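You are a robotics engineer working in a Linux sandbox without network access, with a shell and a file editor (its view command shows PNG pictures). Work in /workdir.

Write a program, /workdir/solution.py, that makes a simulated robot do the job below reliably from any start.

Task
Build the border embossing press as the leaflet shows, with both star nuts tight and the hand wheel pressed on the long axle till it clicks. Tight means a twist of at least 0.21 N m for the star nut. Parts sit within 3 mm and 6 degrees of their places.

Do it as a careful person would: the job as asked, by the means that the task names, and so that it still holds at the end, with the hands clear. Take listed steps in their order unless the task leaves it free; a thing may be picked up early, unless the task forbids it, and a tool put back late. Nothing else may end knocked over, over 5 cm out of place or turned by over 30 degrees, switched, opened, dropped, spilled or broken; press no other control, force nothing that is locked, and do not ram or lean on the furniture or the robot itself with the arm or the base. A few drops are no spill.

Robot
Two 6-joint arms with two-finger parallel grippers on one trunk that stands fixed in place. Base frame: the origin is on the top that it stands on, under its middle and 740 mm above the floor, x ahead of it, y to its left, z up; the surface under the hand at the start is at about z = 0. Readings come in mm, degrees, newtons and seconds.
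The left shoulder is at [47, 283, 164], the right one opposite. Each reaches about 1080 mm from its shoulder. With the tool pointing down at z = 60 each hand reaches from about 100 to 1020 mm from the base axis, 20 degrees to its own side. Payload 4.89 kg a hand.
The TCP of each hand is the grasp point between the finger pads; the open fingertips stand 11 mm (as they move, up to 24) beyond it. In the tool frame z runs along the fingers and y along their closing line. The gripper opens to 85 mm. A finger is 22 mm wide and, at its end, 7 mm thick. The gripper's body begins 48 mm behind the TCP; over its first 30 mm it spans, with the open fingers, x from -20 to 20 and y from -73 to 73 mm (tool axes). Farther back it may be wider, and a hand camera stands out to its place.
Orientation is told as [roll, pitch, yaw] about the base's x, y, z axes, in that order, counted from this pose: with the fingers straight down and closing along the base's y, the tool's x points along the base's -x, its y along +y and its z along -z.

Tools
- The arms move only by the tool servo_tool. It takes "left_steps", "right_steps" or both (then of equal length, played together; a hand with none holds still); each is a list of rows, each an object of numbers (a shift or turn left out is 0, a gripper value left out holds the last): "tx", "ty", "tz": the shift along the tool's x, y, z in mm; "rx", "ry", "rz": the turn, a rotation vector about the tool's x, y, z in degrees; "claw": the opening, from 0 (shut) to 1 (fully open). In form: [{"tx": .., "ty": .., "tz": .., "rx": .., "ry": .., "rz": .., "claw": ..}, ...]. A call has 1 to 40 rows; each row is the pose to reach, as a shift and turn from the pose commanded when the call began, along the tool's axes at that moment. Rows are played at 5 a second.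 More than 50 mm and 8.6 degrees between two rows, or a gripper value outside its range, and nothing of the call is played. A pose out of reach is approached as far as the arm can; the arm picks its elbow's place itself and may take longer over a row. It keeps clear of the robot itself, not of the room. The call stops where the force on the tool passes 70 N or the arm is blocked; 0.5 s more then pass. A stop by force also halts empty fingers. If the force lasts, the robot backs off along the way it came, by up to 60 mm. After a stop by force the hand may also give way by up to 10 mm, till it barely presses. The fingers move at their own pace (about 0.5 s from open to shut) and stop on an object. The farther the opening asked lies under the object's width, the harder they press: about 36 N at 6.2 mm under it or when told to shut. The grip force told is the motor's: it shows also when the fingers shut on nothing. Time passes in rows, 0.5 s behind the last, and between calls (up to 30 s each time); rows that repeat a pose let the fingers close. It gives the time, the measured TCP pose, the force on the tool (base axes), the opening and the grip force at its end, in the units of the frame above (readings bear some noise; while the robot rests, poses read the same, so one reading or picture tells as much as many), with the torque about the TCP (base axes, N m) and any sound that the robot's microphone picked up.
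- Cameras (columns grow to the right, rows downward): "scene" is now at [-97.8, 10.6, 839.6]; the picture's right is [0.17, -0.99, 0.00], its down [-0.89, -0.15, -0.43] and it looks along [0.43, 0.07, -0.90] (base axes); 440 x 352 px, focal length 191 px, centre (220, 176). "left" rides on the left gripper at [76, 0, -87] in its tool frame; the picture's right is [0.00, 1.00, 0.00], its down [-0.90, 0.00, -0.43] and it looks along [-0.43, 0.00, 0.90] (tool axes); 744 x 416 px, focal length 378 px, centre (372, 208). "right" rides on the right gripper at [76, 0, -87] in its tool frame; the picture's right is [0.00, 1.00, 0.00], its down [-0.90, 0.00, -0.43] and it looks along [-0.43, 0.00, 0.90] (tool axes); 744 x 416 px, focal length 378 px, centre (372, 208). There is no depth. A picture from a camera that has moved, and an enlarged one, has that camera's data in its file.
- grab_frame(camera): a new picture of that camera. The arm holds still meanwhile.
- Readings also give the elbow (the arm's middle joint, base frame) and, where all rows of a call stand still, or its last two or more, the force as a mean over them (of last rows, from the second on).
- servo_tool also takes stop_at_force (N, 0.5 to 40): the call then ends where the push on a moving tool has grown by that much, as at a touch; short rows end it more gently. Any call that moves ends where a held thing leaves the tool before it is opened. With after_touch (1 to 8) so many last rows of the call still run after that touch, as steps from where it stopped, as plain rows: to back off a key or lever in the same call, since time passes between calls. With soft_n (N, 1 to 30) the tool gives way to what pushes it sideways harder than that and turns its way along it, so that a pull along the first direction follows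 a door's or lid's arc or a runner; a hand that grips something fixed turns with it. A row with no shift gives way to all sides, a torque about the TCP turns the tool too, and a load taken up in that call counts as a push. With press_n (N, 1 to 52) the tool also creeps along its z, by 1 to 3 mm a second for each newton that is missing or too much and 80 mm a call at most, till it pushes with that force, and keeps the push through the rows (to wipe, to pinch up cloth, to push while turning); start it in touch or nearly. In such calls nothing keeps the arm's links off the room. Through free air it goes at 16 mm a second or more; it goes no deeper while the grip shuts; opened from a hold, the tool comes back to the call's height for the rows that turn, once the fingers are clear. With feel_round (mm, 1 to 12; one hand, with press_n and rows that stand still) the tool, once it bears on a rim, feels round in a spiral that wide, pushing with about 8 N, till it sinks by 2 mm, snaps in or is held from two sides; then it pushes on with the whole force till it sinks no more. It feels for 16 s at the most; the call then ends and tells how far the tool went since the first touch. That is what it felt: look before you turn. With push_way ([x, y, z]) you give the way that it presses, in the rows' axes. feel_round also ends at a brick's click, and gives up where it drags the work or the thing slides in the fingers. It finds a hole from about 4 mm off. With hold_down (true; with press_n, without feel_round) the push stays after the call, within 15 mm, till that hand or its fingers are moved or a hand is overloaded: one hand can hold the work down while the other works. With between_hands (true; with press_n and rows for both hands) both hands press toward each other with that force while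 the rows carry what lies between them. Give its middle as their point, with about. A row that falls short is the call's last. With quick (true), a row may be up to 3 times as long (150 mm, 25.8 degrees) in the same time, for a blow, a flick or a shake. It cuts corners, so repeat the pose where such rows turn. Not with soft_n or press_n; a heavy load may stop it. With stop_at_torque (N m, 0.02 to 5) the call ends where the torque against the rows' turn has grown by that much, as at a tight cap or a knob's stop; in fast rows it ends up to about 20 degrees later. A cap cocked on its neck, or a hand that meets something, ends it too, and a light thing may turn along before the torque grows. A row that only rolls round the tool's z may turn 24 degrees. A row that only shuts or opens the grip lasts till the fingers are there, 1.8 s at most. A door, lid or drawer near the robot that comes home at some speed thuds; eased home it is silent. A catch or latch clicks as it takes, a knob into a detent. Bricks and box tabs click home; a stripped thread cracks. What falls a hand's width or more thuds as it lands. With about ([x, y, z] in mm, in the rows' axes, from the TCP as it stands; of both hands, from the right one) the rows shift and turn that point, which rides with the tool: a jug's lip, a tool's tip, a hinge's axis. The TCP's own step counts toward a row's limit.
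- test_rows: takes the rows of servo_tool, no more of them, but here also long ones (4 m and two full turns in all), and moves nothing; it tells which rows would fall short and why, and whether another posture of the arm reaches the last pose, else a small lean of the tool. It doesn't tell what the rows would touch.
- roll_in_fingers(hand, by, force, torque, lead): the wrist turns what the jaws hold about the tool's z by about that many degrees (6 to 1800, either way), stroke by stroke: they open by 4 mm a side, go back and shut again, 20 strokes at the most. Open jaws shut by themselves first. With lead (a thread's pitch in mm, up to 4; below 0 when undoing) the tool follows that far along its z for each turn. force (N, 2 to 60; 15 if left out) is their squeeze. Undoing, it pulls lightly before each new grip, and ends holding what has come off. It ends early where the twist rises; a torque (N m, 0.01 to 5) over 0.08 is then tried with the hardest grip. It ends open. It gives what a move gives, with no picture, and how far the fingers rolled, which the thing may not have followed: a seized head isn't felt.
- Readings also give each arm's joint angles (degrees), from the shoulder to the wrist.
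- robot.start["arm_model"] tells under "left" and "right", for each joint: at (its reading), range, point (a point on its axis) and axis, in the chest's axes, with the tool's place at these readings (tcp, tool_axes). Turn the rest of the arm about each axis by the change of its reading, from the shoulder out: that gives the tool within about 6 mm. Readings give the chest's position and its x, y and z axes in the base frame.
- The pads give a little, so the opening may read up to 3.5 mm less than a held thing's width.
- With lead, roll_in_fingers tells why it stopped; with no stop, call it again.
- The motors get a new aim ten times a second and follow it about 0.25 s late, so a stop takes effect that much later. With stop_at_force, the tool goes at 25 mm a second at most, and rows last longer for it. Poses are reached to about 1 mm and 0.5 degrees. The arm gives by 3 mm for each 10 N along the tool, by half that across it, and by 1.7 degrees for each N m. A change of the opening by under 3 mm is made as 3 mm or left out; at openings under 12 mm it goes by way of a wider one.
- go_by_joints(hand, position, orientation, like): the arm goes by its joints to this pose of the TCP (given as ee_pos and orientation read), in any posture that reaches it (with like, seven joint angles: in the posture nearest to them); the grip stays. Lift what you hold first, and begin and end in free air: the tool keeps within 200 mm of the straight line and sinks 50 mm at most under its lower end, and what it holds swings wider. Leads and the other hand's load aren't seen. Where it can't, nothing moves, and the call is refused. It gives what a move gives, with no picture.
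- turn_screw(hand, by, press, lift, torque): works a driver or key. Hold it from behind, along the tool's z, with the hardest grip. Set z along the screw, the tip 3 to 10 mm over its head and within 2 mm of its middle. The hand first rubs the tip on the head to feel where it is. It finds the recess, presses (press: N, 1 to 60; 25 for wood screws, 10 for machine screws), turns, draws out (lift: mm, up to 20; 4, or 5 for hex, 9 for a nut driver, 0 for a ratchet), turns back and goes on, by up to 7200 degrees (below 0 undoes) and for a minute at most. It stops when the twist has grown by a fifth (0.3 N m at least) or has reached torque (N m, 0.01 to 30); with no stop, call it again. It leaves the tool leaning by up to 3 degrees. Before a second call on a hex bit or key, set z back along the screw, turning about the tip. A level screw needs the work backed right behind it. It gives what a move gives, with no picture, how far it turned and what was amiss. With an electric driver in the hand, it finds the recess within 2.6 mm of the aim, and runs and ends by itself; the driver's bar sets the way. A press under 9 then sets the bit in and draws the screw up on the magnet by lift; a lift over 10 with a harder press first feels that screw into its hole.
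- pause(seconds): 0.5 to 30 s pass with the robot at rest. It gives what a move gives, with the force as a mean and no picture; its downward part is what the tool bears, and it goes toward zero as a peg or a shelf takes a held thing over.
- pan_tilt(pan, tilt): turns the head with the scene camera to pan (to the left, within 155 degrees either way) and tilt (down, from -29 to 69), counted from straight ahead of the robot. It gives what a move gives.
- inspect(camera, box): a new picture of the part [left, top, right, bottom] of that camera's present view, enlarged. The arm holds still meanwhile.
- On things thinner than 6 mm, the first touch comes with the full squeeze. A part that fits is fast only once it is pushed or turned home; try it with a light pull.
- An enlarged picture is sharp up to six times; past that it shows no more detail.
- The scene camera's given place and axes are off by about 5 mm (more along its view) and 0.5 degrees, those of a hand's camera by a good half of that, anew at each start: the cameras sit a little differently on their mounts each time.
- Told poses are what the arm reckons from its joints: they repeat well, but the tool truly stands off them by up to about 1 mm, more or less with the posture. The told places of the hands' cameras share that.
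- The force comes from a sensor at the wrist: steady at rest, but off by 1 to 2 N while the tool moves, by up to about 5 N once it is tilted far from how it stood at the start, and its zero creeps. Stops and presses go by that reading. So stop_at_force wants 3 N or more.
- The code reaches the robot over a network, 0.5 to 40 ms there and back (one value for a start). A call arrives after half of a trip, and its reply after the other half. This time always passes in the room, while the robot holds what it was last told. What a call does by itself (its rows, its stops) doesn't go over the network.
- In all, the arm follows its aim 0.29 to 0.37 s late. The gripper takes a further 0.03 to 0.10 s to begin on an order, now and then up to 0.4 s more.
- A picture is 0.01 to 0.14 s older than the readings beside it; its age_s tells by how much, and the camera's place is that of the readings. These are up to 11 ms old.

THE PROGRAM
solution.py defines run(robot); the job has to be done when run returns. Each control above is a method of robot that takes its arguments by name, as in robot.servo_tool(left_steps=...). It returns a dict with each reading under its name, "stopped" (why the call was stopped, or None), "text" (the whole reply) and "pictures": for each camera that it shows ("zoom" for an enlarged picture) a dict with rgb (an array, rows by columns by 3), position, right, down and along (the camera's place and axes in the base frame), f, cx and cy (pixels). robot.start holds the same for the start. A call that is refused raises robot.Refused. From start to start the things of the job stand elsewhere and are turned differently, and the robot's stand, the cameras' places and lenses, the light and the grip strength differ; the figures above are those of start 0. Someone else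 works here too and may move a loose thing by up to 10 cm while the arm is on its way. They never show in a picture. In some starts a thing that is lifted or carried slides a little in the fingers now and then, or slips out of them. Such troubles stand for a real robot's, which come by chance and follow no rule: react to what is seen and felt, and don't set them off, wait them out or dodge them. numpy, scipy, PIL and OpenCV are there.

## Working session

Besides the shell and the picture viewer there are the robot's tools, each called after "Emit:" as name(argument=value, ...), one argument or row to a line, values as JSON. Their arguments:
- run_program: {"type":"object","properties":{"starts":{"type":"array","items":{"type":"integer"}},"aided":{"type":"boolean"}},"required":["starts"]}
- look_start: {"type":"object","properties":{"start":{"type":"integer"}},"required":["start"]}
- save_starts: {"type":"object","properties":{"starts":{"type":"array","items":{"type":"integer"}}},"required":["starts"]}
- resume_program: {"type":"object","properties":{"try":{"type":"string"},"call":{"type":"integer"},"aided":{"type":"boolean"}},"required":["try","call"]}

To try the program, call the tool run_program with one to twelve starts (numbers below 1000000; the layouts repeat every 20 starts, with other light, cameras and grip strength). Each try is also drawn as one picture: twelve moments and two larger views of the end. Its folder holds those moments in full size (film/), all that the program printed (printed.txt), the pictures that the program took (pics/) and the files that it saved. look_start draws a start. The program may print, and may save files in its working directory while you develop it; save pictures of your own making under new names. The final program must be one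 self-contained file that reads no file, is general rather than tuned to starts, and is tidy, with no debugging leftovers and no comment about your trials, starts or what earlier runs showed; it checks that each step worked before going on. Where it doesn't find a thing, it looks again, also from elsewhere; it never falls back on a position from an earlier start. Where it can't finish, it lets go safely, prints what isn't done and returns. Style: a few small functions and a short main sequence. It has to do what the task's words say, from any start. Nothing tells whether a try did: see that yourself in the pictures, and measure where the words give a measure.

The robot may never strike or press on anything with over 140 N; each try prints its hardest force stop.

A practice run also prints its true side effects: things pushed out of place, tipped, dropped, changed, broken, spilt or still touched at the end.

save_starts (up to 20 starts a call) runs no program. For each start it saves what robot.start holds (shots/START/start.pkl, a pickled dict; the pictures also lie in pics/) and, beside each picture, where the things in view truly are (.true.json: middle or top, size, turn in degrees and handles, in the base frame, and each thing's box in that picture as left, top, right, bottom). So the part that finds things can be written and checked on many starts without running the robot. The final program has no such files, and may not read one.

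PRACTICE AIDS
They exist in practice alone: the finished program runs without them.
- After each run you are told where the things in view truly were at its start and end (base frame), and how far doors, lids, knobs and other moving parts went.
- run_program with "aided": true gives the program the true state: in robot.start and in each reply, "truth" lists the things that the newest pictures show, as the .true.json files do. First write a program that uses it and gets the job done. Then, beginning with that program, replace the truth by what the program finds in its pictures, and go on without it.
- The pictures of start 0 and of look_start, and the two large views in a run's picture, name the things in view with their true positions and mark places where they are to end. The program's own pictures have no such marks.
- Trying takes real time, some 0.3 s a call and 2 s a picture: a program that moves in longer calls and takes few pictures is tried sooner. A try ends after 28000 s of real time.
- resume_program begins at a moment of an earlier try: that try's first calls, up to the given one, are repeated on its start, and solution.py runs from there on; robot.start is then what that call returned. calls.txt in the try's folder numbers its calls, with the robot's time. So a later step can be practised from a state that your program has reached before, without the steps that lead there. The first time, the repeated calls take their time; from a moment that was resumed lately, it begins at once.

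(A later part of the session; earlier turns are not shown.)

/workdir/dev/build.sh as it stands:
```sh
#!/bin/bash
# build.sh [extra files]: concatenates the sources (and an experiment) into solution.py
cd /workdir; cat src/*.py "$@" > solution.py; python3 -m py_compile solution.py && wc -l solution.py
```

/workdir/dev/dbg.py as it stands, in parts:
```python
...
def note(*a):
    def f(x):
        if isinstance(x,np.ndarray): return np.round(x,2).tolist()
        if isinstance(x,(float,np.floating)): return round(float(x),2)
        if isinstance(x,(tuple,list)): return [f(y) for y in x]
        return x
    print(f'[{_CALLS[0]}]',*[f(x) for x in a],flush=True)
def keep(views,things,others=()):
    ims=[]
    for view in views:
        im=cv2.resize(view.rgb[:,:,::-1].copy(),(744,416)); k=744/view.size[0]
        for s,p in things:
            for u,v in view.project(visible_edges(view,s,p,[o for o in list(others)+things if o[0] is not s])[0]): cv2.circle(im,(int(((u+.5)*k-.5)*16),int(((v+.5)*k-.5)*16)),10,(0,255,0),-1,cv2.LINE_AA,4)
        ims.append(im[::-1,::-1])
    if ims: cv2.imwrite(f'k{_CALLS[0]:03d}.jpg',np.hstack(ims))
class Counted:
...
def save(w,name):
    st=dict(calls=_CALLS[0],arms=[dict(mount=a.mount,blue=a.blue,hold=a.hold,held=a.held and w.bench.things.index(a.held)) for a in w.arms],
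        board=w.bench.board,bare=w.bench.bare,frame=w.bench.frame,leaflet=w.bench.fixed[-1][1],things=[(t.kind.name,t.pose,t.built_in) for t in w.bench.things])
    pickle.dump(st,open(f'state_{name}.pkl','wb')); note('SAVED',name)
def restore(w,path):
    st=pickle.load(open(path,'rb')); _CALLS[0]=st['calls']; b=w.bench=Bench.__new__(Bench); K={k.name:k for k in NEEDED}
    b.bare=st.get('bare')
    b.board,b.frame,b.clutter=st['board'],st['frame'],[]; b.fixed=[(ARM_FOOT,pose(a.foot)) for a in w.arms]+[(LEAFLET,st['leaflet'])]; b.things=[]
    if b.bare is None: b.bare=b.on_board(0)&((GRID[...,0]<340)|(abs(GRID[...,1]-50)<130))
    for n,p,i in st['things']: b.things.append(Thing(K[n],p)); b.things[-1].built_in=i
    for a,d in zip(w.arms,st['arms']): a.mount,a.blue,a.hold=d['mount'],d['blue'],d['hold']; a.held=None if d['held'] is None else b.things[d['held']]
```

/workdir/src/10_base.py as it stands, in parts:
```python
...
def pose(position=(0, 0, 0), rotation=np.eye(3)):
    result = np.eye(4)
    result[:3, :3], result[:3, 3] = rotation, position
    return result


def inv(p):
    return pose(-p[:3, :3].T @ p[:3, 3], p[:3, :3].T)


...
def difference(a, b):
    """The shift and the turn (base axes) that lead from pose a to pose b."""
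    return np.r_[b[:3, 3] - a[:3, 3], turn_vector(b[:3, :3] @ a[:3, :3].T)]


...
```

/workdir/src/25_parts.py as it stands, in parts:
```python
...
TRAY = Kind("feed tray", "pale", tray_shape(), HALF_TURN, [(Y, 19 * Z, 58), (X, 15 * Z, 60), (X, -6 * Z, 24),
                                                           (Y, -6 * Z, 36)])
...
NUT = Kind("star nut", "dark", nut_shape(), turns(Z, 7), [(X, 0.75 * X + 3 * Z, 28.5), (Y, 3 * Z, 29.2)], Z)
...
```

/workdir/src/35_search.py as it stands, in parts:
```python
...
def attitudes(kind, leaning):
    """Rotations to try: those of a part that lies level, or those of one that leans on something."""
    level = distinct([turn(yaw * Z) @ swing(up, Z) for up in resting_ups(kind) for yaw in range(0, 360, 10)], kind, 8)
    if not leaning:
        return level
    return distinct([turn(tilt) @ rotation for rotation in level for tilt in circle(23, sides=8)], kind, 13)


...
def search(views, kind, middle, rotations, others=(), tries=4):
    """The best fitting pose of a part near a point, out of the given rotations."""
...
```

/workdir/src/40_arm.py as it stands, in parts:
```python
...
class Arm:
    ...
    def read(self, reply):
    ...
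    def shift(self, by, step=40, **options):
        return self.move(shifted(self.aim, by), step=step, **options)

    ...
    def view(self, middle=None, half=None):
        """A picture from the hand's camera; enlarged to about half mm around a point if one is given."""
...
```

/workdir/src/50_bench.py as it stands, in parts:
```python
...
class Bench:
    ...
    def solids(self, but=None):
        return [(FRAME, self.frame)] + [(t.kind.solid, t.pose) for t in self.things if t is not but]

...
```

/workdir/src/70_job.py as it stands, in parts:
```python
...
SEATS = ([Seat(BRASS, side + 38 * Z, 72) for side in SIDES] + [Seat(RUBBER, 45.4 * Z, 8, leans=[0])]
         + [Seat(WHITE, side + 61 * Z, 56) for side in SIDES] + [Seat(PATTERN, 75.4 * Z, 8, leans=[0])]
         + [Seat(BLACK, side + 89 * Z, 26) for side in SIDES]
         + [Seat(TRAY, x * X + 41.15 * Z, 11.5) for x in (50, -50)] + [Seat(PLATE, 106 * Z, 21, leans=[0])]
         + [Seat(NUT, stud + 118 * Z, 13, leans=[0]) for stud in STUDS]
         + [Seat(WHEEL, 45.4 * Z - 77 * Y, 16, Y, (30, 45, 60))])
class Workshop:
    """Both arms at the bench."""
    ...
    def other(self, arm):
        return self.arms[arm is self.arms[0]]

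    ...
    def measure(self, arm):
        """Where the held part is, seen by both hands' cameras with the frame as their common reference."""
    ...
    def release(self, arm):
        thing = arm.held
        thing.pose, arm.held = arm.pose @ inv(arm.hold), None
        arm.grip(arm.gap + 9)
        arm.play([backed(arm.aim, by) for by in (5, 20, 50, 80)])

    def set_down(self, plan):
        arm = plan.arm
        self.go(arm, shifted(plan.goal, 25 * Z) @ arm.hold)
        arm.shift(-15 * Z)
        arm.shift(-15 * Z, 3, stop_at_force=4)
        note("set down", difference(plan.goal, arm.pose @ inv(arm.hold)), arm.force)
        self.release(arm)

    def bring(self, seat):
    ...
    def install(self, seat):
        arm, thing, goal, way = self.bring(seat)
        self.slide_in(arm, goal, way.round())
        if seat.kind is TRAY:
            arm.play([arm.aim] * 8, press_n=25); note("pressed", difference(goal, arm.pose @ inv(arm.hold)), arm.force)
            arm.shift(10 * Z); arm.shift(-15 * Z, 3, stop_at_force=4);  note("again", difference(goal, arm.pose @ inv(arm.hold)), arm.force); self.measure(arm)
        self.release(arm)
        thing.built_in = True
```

Emit:
resume_program(
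  try="011_start0",
  call=246,
)

```text
start 0: the program ran to its end; ended at 587 s after 167 calls; force stops 0; side effects: none; picture: runs/016_start0/film.png
truly, at the start (base frame, mm): brass block middle [290.0, 185.0, 17.0], turned -93.0 degrees; brass block middle [310.0, -106.0, 17.0], turned 79.0 degrees; white block middle [269.0, -58.0, 24.0], turned -64.0 degrees; white block middle [283.0, -160.0, 24.0], turned 161.0 degrees; black block middle [223.0, 291.0, 22.0], turned 176.0 degrees; black block middle [200.0, -195.0, 22.0], turned 129.0 degrees; rubber roller middle [440.0, 256.0, 24.0], turned 180.0 degrees; pattern roller middle [370.0, 265.0, 24.0], turned -180.0 degrees; top plate middle [440.0, -175.0, 21.0], turned -90.0 degrees; feed tray middle [330.0, -286.0, 34.0], turned 6.0 degrees; feed tray middle [300.0, 384.0, 34.0], turned -19.0 degrees; hand wheel middle [251.0, -294.0, 32.0], turned -141.0 degrees; star nut middle [469.0, -44.0, 17.0], turned -40.0 degrees; star nut middle [416.0, -289.0, 17.0], turned 39.0 degrees; press leaflet middle [624.0, 102.0, 133.0], turned -91.0 degrees; teal ribbon reel middle [670.0, -450.0, 10.0], turned 90.0 degrees
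truly, at the end (base frame, mm): brass block middle [356.0, 103.0, 47.0], turned -90.0 degrees; brass block middle [356.0, -4.0, 47.0], turned 90.0 degrees; white block middle [356.0, 103.0, 70.0], turned -90.0 degrees; white block middle [355.0, -3.0, 70.0], turned 90.0 degrees; black block middle [356.0, 103.0, 98.0], turned -90.0 degrees; black block middle [355.0, -4.0, 98.0], turned 90.0 degrees; rubber roller middle [356.0, 40.0, 55.0], turned -180.0 degrees; pattern roller middle [355.0, 50.0, 85.0], turned -180.0 degrees; top plate middle [355.0, 50.0, 116.0], turned -90.0 degrees; feed tray middle [405.0, 50.0, 52.0], turned 90.0 degrees; feed tray middle [306.0, 49.0, 52.0], turned -90.0 degrees; hand wheel middle [251.0, -294.0, 32.0], turned -145.0 degrees; star nut middle [469.0, -44.0, 17.0], turned -40.0 degrees; press frame middle [355.0, 50.0, 70.0], turned -90.0 degrees; blue project board middle [335.0, 50.0, 9.0], turned -90.0 degrees; press leaflet middle [624.0, 102.0, 133.0], turned -91.0 degrees
[[0.8, 168.78], [0.87, 176.56]]
[347] SAVED 8
[355] examined feed tray 0.86 [1.03, 0.12, -0.54]
[358] hover left [0.0, 0.0, 28.98] [-0.15, 0.02, 71.04] 74 [-0.1, 0.06, 0.05, 0.13, -0.05, 0.01] [0.87, 325.13]
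[360] down [-0.27, -0.51, -0.63, -0.51, 0.18, 0.35] [0.2, -0.2, -0.4] None
[361] shut 58.1 [0.4, -0.1, -0.3]
[368]   frame [0.69, 0.0, 0.66, -0.08, -0.32, 0.03] [0.73, 529.67]
[368]   frame [0.55, 0.23, 0.15, 0.03, 0.0, -0.01] [0.84, 599.2]
[368]   part [-0.73, 0.45, 0.09, 0.34, 0.45, 0.2] [[0.82, 273.4], [0.9, 239.26]]
[371]   frame [0.99, 0.21, 0.71, -0.14, -0.29, 0.04] [0.74, 518.51]
[371]   frame [0.54, 0.17, 0.04, -0.1, 0.02, 0.0] [0.87, 518.57]
[371]   part [0.03, -0.02, -0.1, 0.16, -0.24, 0.13] [[0.8, 273.48], [0.91, 219.0]]
[372]   error [-1.02, 0.01, -0.07, 0.06, 0.23, -0.61] [-0.02, 0.31, 0.13, 0.06, 0.23, 0.09]
[373] in [0.22, -0.63, 1.77, -0.06, -0.23, -0.09] [-0.1, 0.5, 0.3]
[374] wiggled [0.32, -0.68, 1.67, 0.04, -0.23, 0.01] [-1.6, 1.9, 7.9]
[375] in [0.32, -0.68, 1.67, 0.04, -0.23, -0.09] [-0.6, 0.5, 0.8]
[376] wiggled [0.37, -0.78, 1.67, 0.04, -0.13, 0.01] [-1.2, 2.5, 7.8]
[377] in [0.32, -0.68, 1.67, 0.04, -0.23, 0.01] [0.2, 0.8, 0.8]
[378] wiggled [0.07, -0.78, 1.67, 0.04, -0.13, 0.01] [-1.0, 1.9, 7.6]
[379] pressed [0.47, -0.83, 1.47, 0.14, -0.13, 0.01] [-4.0, 4.3, 24.0]
[381] again [0.42, -0.73, 1.67, -0.06, -0.23, -0.09] [0.2, 0.0, 0.2]
[383]   frame [1.05, 0.2, 0.4, -0.09, 0.11, 0.03] [0.82, 408.75]
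[383]   frame [0.62, 0.1, 0.14, -0.05, 0.02, 0.01] [0.84, 477.17]
[383]   part [-0.39, 0.31, -0.39, -0.23, 0.22, -0.03] [[0.79, 272.99], [0.75, 174.21]]
[385] SAVED 9
[394] examined top plate 0.9 [0.5, 0.68, 0.12]
[397] hover right [0.0, 0.0, 11.98] [-0.38, -0.66, 90.0] 74 [0.04, 0.04, -0.04, -0.15, -0.07, -0.04] [0.94, 373.44]
[399] down [0.46, 0.63, 0.57, 0.17, 0.04, 0.03] [0.9, 0.4, 1.1] None
[400] shut 58.1 [1.2, 0.6, 1.3]
[407]   frame [0.69, -0.32, 0.17, -0.05, -0.01, -0.16] [0.88, 300.87]
[407]   frame [0.87, -0.43, -0.76, 0.04, -0.04, -0.0] [0.77, 281.58]
[407]   part [-0.39, 0.3, -0.02, 0.04, 0.88, 0.15] [[0.93, 252.16], [0.87, 328.26]]
[410]   frame [0.56, -0.31, 0.23, -0.02, -0.0, 0.01] [0.9, 325.46]
[410]   frame [0.87, -0.65, -0.79, -0.05, -0.04, -0.0] [0.8, 271.81]
[410]   part [0.13, -0.19, -0.38, 0.03, 0.01, -0.2] [[0.96, 238.25], [0.93, 329.35]]
[410]   error [0.41, -0.39, -0.02, -0.16, 0.24, 0.06] [0.41, -0.39, -0.02, -0.16, 0.24, 0.06]
[411] in [-0.01, 0.37, 0.82, 0.16, -0.24, -0.06] [-0.7, 0.4, 1.0]
[413] SAVED 10
```

```bash
cd /workdir && cat runs/016_start0/printed.txt | grep -E 'in \[|wigg|press|again|SAVED|#' | cut -c1-250 | head -48
```

```text
[273] in [0.4, -0.25, 3.34, 0.06, -0.17, 0.12] [-0.5, 0.4, 1.2]
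[274] wiggled [0.5, -0.37, 3.04, -0.03, -0.17, 0.04] [-2.2, 1.9, 8.5]
[275] in [0.54, -0.25, 3.33, 0.06, -0.27, 0.12] [-0.8, 0.4, 2.0]
[276] wiggled [0.57, -0.4, 3.15, -0.13, -0.07, -0.03] [-2.6, 1.5, 8.7]
[277] in [0.47, -0.31, 3.35, -0.13, -0.07, 0.07] [-0.7, 0.8, 1.3]
[278] wiggled [0.6, -0.53, -0.56, 0.06, -0.17, 0.02] [-2.1, 1.0, 8.9]
[280] SAVED 6
[306] in [0.28, -0.14, -0.04, 0.04, 0.12, 0.22] [-0.8, -0.1, 1.7]
[308] SAVED 7
[335] in [-0.31, -0.16, 2.26, 0.04, -0.16, 0.05] [0.1, -0.1, 1.5]
[336] wiggled [0.19, -0.16, 2.16, 0.04, -0.16, 0.05] [-0.9, -0.3, 6.3]
[337] in [-0.01, -0.16, 2.26, 0.04, -0.16, 0.05] [-0.8, 0.3, 2.2]
[338] wiggled [-0.06, -0.17, 2.16, 0.04, -0.06, 0.05] [-0.9, -0.5, 8.0]
[339] in [0.19, -0.06, 2.26, 0.04, -0.16, 0.05] [-0.1, 0.6, 2.1]
[340] wiggled [0.14, -0.07, 1.76, 0.04, -0.06, 0.05] [-0.5, -1.0, 10.1]
[341] pressed [0.64, 0.43, 1.66, 0.04, -0.06, -0.05] [-3.1, -3.0, 24.3]
[343] again [-0.21, 0.24, 1.96, 0.04, -0.16, 0.05] [0.9, 0.0, 0.6]
[347] SAVED 8
[373] in [0.22, -0.63, 1.77, -0.06, -0.23, -0.09] [-0.1, 0.5, 0.3]
[374] wiggled [0.32, -0.68, 1.67, 0.04, -0.23, 0.01] [-1.6, 1.9, 7.9]
[375] in [0.32, -0.68, 1.67, 0.04, -0.23, -0.09] [-0.6, 0.5, 0.8]
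[376] wiggled [0.37, -0.78, 1.67, 0.04, -0.13, 0.01] [-1.2, 2.5, 7.8]
[377] in [0.32, -0.68, 1.67, 0.04, -0.23, 0.01] [0.2, 0.8, 0.8]
[378] wiggled [0.07, -0.78, 1.67, 0.04, -0.13, 0.01] [-1.0, 1.9, 7.6]
[379] pressed [0.47, -0.83, 1.47, 0.14, -0.13, 0.01] [-4.0, 4.3, 24.0]
[381] again [0.42, -0.73, 1.67, -0.06, -0.23, -0.09] [0.2, 0.0, 0.2]
[385] SAVED 9
[411] in [-0.01, 0.37, 0.82, 0.16, -0.24, -0.06] [-0.7, 0.4, 1.0]
[413] SAVED 10
```

```bash
cd /workdir && sed -i 's/41.15 \* Z, 11.5/43.1 * Z, 9.5/' src/70_job.py && python3 - <<'E'
p='/workdir/src/70_job.py'; s=open(p).read()
a=s.index("        if seat.kind is TRAY:"); b=s.index("        self.release(arm)\n        thing.built_in")
s=s[:a]+s[b:]
open(p,'w').write(s)
E
cat > dev/x1.py <<'E'
def run(robot):
    robot=Counted(robot); w=Workshop(robot); restore(w,'/workdir/runs/016_start0/state_10.pkl')
    arm,thing,goal,way=w.bring(SEATS[11]); save(w,'nut')
    def tell(n): note(n,difference(goal,arm.pose@inv(arm.hold)),arm.gap,arm.force,arm.torque)
    arm.shift(-22*Z,4,stop_at_force=5); tell('touch'); w.measure(arm); save(w,'touch')
    for i in range(4):
        arm.read(robot.roll_in_fingers(hand=arm.side,by=360,force=15,torque=0.3,lead=1.25)); tell('rolled')
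        h=w.other(arm); keep([h.view(goal[:3,3],30),arm.view(goal[:3,3],30)],[])
E
dev/build.sh dev/dbg.py dev/x1.py
```

```text
1384 solution.py
```

Emit:
resume_program(
  try="016_start0",
  call=413,
)

```text
start 0: the program ran to its end; ended at 739 s after 42 calls; force stops 0; side effects: none; picture: runs/017_start0/film.png
truly, at the start (base frame, mm): brass block middle [290.0, 185.0, 17.0], turned -93.0 degrees; brass block middle [310.0, -106.0, 17.0], turned 79.0 degrees; white block middle [269.0, -58.0, 24.0], turned -64.0 degrees; white block middle [283.0, -160.0, 24.0], turned 161.0 degrees; black block middle [223.0, 291.0, 22.0], turned 176.0 degrees; black block middle [200.0, -195.0, 22.0], turned 129.0 degrees; rubber roller middle [440.0, 256.0, 24.0], turned 180.0 degrees; pattern roller middle [370.0, 265.0, 24.0], turned -180.0 degrees; top plate middle [440.0, -175.0, 21.0], turned -90.0 degrees; feed tray middle [330.0, -286.0, 34.0], turned 6.0 degrees; feed tray middle [300.0, 384.0, 34.0], turned -19.0 degrees; hand wheel middle [251.0, -294.0, 32.0], turned -141.0 degrees; star nut middle [469.0, -44.0, 17.0], turned -40.0 degrees; star nut middle [416.0, -289.0, 17.0], turned 39.0 degrees; press leaflet middle [624.0, 102.0, 133.0], turned -91.0 degrees; teal ribbon reel middle [670.0, -450.0, 10.0], turned 90.0 degrees
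truly, at the end (base frame, mm): brass block middle [355.0, 103.0, 47.0], turned -90.0 degrees; brass block middle [356.0, -3.0, 47.0], turned 90.0 degrees; white block middle [355.0, 103.0, 70.0], turned -90.0 degrees; white block middle [355.0, -3.0, 70.0], turned 90.0 degrees; black block middle [355.0, 103.0, 98.0], turned -90.0 degrees; black block middle [355.0, -3.0, 98.0], turned 90.0 degrees; rubber roller middle [356.0, 41.0, 55.0], turned -180.0 degrees; pattern roller middle [355.0, 50.0, 85.0], turned -180.0 degrees; top plate middle [355.0, 50.0, 116.0], turned -90.0 degrees; feed tray middle [405.0, 50.0, 52.0], turned 90.0 degrees; feed tray middle [306.0, 49.0, 52.0], turned -90.0 degrees; hand wheel middle [251.0, -294.0, 32.0], turned -149.0 degrees; star nut middle [375.0, 103.0, 131.0], turned -9.0 degrees; press frame middle [355.0, 50.0, 70.0], turned -90.0 degrees; blue project board middle [335.0, 50.0, 9.0], turned -90.0 degrees; press leaflet middle [624.0, 102.0, 133.0], turned -91.0 degrees
[421] examined star nut 0.89 [-0.28, 0.22, 1.69]
[426] hover left [0.75, 0.0, 19.6] [2.27, 0.84, -66.02] 44.5 [0.0, 0.1, -0.19, 0.32, 0.59, -0.09] [0.79, 126.21]
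[428] down [0.02, -0.03, 0.62, -0.08, 0.02, 0.02] [0.5, -0.3, -1.0] None
[429] shut 27.7 [0.6, -0.5, -0.7]
[436]   frame [-0.34, -0.15, 0.54, 0.05, 0.07, -0.03] [0.8, 504.33]
[436]   frame [0.21, 0.03, -0.1, -0.01, 0.06, 0.01] [0.88, 68.72]
[436]   part [-0.66, 0.07, 0.26, -2.41, 1.99, -0.13] [[0.86, 100.46], [0.76, 99.78]]
[439]   frame [-0.36, -0.06, 0.82, 0.12, 0.09, -0.0] [0.88, 440.87]
[439]   frame [0.34, -0.23, -0.5, 0.0, 0.06, -0.0] [0.92, 78.83]
[439]   part [-0.19, 0.52, 0.2, 0.31, 0.08, 0.25] [[0.84, 98.9], [0.74, 96.07]]
[440]   error [-0.13, -0.22, -0.02, -0.35, 0.17, 0.0] [-0.19, -0.13, -0.0, 0.22, -0.25, -0.0]
[440] SAVED nut
[441] touch [0.19, -0.19, 12.6, -0.22, 0.25, 0.14] 27.7 [-0.3, 0.7, 0.1] [-0.03, 0.05, 0.01]
[443]   frame [-0.02, -0.03, 0.56, 0.15, 0.09, -0.0] [0.87, 472.11]
[443]   frame [0.22, 0.1, -0.0, -0.02, 0.05, 0.02] [0.86, 70.06]
[443]   part [0.19, 0.02, -0.92, -0.51, -0.01, -0.55] [[0.85, 100.38], [0.73, 93.89]]
[443] SAVED touch
[444]   # roll_in_fingers fingers rolled: 360.0 / strokes: 4
[444] rolled [-0.15, 0.81, 10.61, 0.05, 0.04, -0.32] 42.2 [1.0, -0.3, -1.2] [0.06, 0.1, 0.03]
[447]   # roll_in_fingers fingers rolled: 360.0 / strokes: 4
[447] rolled [-0.4, 0.81, 9.84, 0.61, -0.1, -0.42] 40.7 [0.3, -0.2, -0.7] [0.04, 0.01, 0.02]
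[450]   # roll_in_fingers fingers rolled: 360.0 / strokes: 4
[450] rolled [-0.25, 0.61, 8.63, 0.33, -0.25, -0.32] 40.7 [0.7, -0.3, -1.2] [0.05, 0.06, 0.01]
[453]   # roll_in_fingers fingers rolled: 360.0 / strokes: 4
[453] rolled [-0.5, 1.02, 7.18, 1.47, -0.95, -0.23] 40.7 [0.9, -0.3, -1.5] [0.05, 0.07, 0.01]
```

```bash
cd /workdir && cat runs/017_start0/printed.txt | cut -c1-450 | head -18; cd runs/017_start0; python3 -c "
import cv2,numpy as np,glob
fs=sorted(glob.glob('k*.jpg')); print(fs)
cv2.imwrite('/workdir/view/a.png',np.vstack([cv2.imread(f) for f in (fs[-6],fs[-5],fs[-4],fs[-1])]))"
```

```text
[421] examined star nut 0.89 [-0.28, 0.22, 1.69]
[426] hover left [0.75, 0.0, 19.6] [2.27, 0.84, -66.02] 44.5 [0.0, 0.1, -0.19, 0.32, 0.59, -0.09] [0.79, 126.21]
[428] down [0.02, -0.03, 0.62, -0.08, 0.02, 0.02] [0.5, -0.3, -1.0] None
[429] shut 27.7 [0.6, -0.5, -0.7]
[436]   frame [-0.34, -0.15, 0.54, 0.05, 0.07, -0.03] [0.8, 504.33]
[436]   frame [0.21, 0.03, -0.1, -0.01, 0.06, 0.01] [0.88, 68.72]
[436]   part [-0.66, 0.07, 0.26, -2.41, 1.99, -0.13] [[0.86, 100.46], [0.76, 99.78]]
[439]   frame [-0.36, -0.06, 0.82, 0.12, 0.09, -0.0] [0.88, 440.87]
[439]   frame [0.34, -0.23, -0.5, 0.0, 0.06, -0.0] [0.92, 78.83]
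[439]   part [-0.19, 0.52, 0.2, 0.31, 0.08, 0.25] [[0.84, 98.9], [0.74, 96.07]]
[440]   error [-0.13, -0.22, -0.02, -0.35, 0.17, 0.0] [-0.19, -0.13, -0.0, 0.22, -0.25, -0.0]
[440] SAVED nut
[441] touch [0.19, -0.19, 12.6, -0.22, 0.25, 0.14] 27.7 [-0.3, 0.7, 0.1] [-0.03, 0.05, 0.01]
[443]   frame [-0.02, -0.03, 0.56, 0.15, 0.09, -0.0] [0.87, 472.11]
[443]   frame [0.22, 0.1, -0.0, -0.02, 0.05, 0.02] [0.86, 70.06]
[443]   part [0.19, 0.02, -0.92, -0.51, -0.01, -0.55] [[0.85, 100.38], [0.73, 93.89]]
[443] SAVED touch
[444]   # roll_in_fingers fingers rolled: 360.0 / strokes: 4
['k436.jpg', 'k439.jpg', 'k443.jpg', 'k446.jpg', 'k449.jpg', 'k452.jpg', 'k455.jpg']
```

View /workdir/view/a.png

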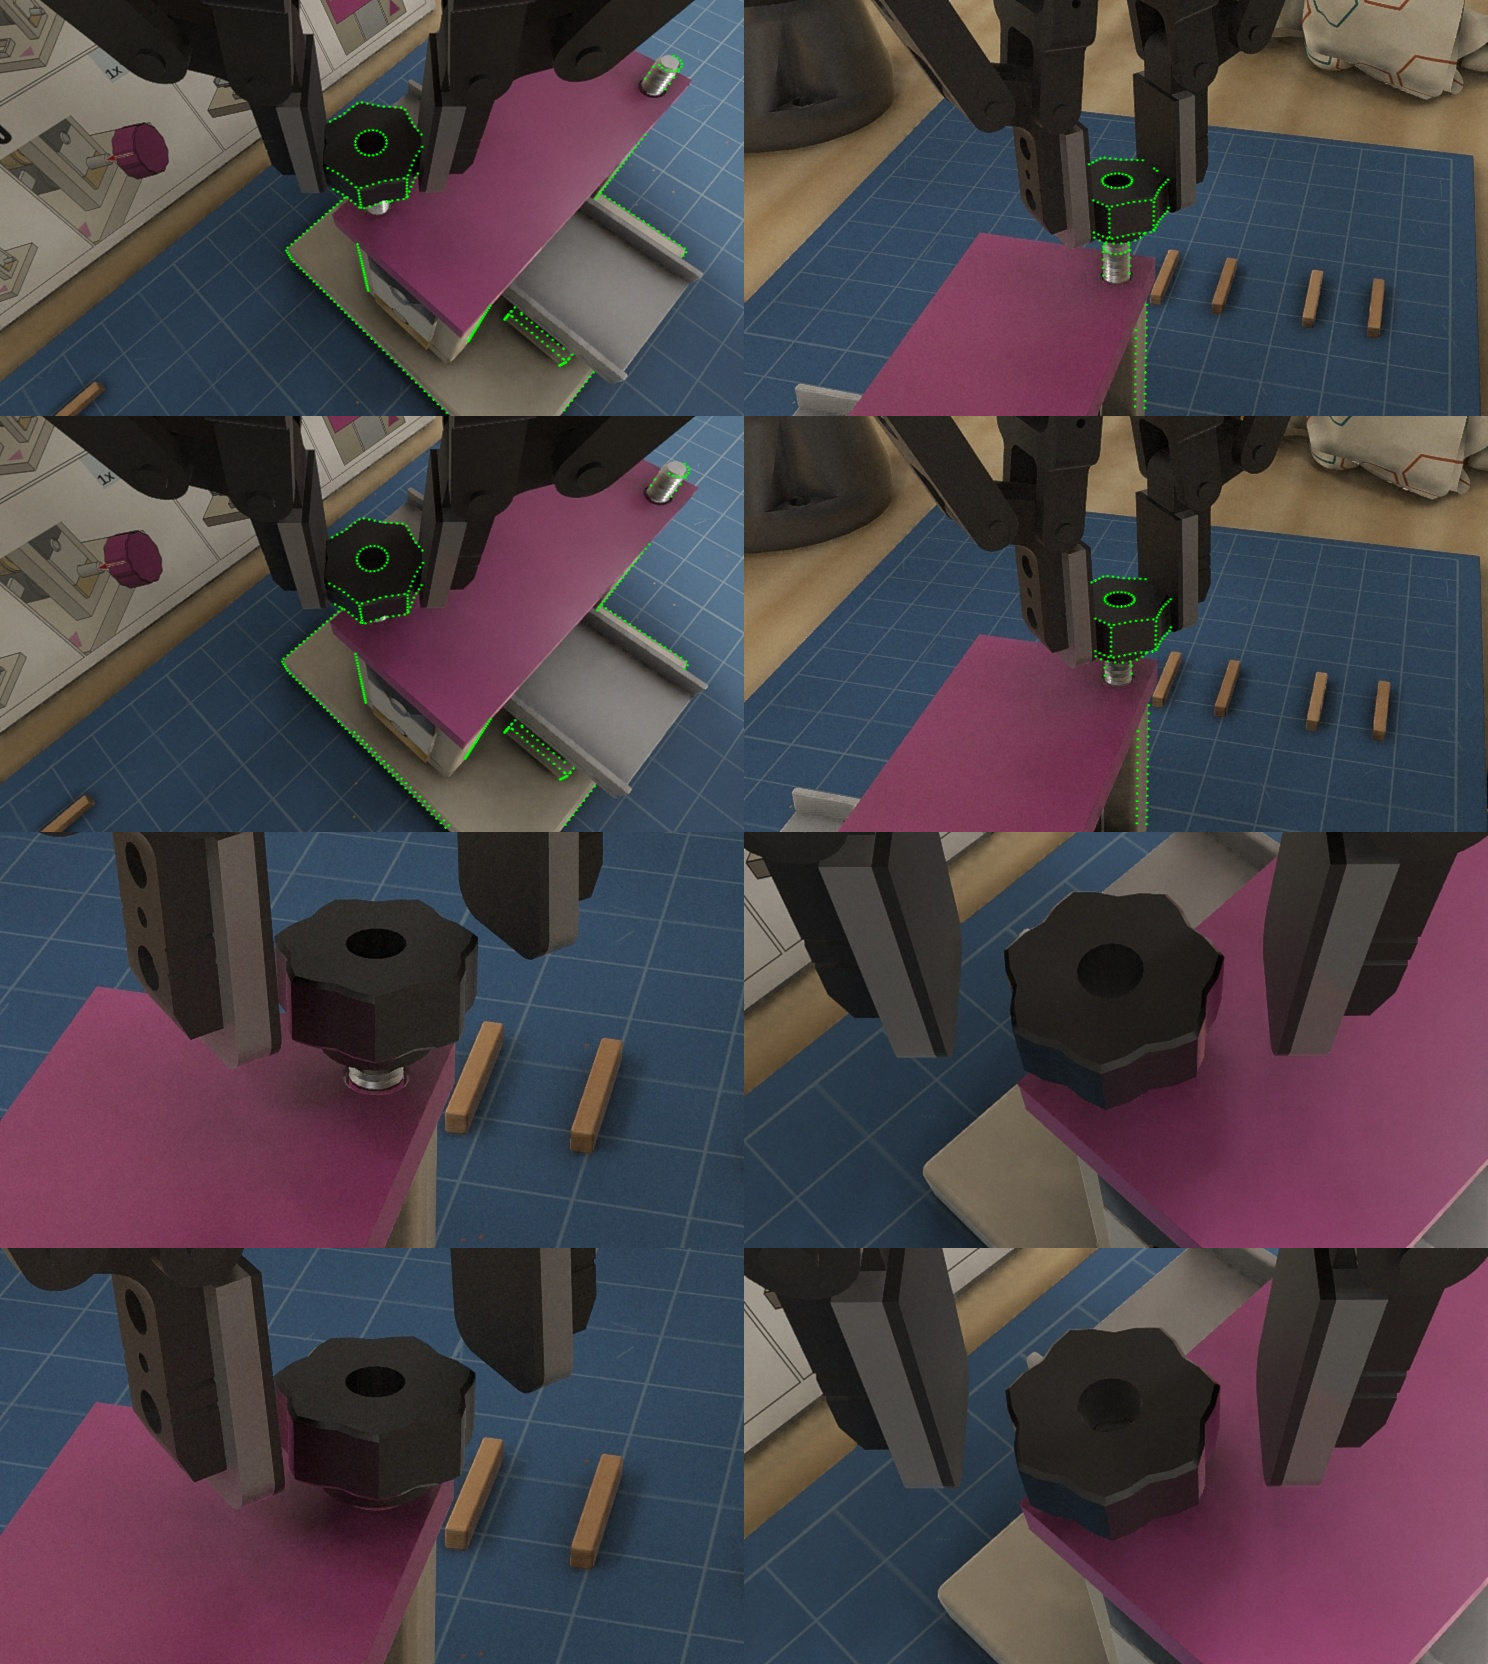

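```bash
cd /workdir && cat > dev/x1.py <<'E'
def run(robot):
    robot=Counted(robot); w=Workshop(robot); restore(w,'/workdir/runs/017_start0/state_touch.pkl')
    arm=w.arms[0]; thing=arm.held; goal=w.bench.frame@pose(SEATS[11].middle); h=w.other(arm)
    def tell(n):
        v=[h.view(goal[:3,3],40),arm.view(goal[:3,3],40)]; p=search(v,NUT,goal[:3,3]+4*Z,attitudes(NUT,False)[:6],w.bench.solids(thing))
        note(n,difference(goal,arm.pose@inv(arm.hold)),arm.gap,arm.torque,'nut',difference(goal,p))
    for by,tq in ((360,.3),(360,.3),(1800,.3),(360,.3),(90,.45),(90,.6),(90,.9),(90,1.5)):
        arm.read(robot.roll_in_fingers(hand=arm.side,by=by,force=15,torque=tq,lead=2)); tell('rolled')
E
dev/build.sh dev/dbg.py dev/x1.py
```

```text
1384 solution.py
```

Emit:
resume_program(
  try="017_start0",
  call=443,
)

```text
start 0: the program ran to its end; ended at 846 s after 24 calls; force stops 0; side effects: none; picture: runs/018_start0/film.png
truly, at the start (base frame, mm): brass block middle [290.0, 185.0, 17.0], turned -93.0 degrees; brass block middle [310.0, -106.0, 17.0], turned 79.0 degrees; white block middle [269.0, -58.0, 24.0], turned -64.0 degrees; white block middle [283.0, -160.0, 24.0], turned 161.0 degrees; black block middle [223.0, 291.0, 22.0], turned 176.0 degrees; black block middle [200.0, -195.0, 22.0], turned 129.0 degrees; rubber roller middle [440.0, 256.0, 24.0], turned 180.0 degrees; pattern roller middle [370.0, 265.0, 24.0], turned -180.0 degrees; top plate middle [440.0, -175.0, 21.0], turned -90.0 degrees; feed tray middle [330.0, -286.0, 34.0], turned 6.0 degrees; feed tray middle [300.0, 384.0, 34.0], turned -19.0 degrees; hand wheel middle [251.0, -294.0, 32.0], turned -141.0 degrees; star nut middle [469.0, -44.0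, 17.0], turned -40.0 degrees; star nut middle [416.0, -289.0, 17.0], turned 39.0 degrees; press leaflet middle [624.0, 102.0, 133.0], turned -91.0 degrees; teal ribbon reel middle [670.0, -450.0, 10.0], turned 90.0 degrees
truly, at the end (base frame, mm): brass block middle [355.0, 103.0, 47.0], turned -90.0 degrees; brass block middle [356.0, -3.0, 47.0], turned 90.0 degrees; white block middle [355.0, 103.0, 70.0], turned -89.0 degrees; white block middle [355.0, -3.0, 70.0], turned 90.0 degrees; black block middle [355.0, 103.0, 98.0], turned -89.0 degrees; black block middle [355.0, -3.0, 98.0], turned 90.0 degrees; rubber roller middle [356.0, 41.0, 55.0], turned -180.0 degrees; pattern roller middle [355.0, 51.0, 85.0], turned -179.0 degrees; top plate middle [355.0, 51.0, 116.0], turned -90.0 degrees; feed tray middle [404.0, 51.0, 52.0], turned 90.0 degrees; feed tray middle [305.0, 50.0, 52.0], turned -90.0 degrees; hand wheel middle [251.0, -294.0, 32.0], turned -153.0 degrees; star nut middle [375.0, 103.0, 128.0], turned 167.0 degrees; star nut middle [416.0, -289.0, 17.0], turned 39.0 degrees; press frame middle [355.0, 50.0, 70.0], turned -90.0 degrees; blue project board middle [335.0, 50.0, 9.0], turned -90.0 degrees
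[444]   # roll_in_fingers fingers rolled: 360.0 / strokes: 4
[446] rolled [0.04, 0.48, 9.91, 0.21, -0.01, -135.82] 41.4 [0.02, 0.0, 0.01] nut [0.31, -0.05, 6.8, -1.08, -0.1, 27.67]
[447]   # roll_in_fingers fingers rolled: 360.0 / strokes: 4
[449] rolled [-0.16, 0.79, 9.05, 0.96, 0.86, -135.62] 40.7 [0.07, 0.03, 0.01] nut [0.37, -0.16, 5.55, -0.38, 0.94, 28.99]
[450]   # roll_in_fingers fingers rolled: 1040.0 / strokes: 7
[452] rolled [0.76, -1.05, 4.48, 3.16, -6.71, 84.52] 40.7 [0.01, -0.01, 0.0] nut [-7.35, 0.82, -6.51, -0.25, 2.93, 18.3]
[453]   # roll_in_fingers fingers rolled: 360.0 / strokes: 3
[455] rolled [0.37, -0.26, 3.77, 2.87, -6.08, 84.52] 40.7 [0.05, -0.01, 0.01] nut [-6.83, 0.73, -7.31, -0.42, -4.79, 16.84]
[456]   # roll_in_fingers fingers rolled: 90.0 / strokes: 2
[458] rolled [1.03, -0.3, 3.42, 2.61, -6.2, 114.53] 40.3 [0.01, 0.01, 0.02] nut [-0.51, -0.04, 0.35, 0.11, -2.75, 30.77]
[459]   # roll_in_fingers fingers rolled: 90.0 / strokes: 2
[461] rolled [0.6, -0.86, 3.57, 2.57, -5.91, 84.62] 41.4 [0.07, -0.04, 0.01] nut [-6.35, 0.81, -6.56, 0.2, -2.83, 40.65]
[462]   # roll_in_fingers fingers rolled: 90.0 / strokes: 2
[464] rolled [0.53, -0.2, 3.92, 1.8, -5.53, 115.02] 40.7 [0.09, -0.05, 0.01] nut [-2.09, 0.53, -0.46, 21.53, 30.62, -1.79]
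[465]   # roll_in_fingers fingers rolled: 90.0 / strokes: 2
[467] rolled [-0.15, -0.46, 4.09, 2.48, -6.36, 85.94] 40.3 [0.03, 0.05, -0.01] nut [-6.51, 1.12, -6.87, -0.19, 0.06, 0.01]
```

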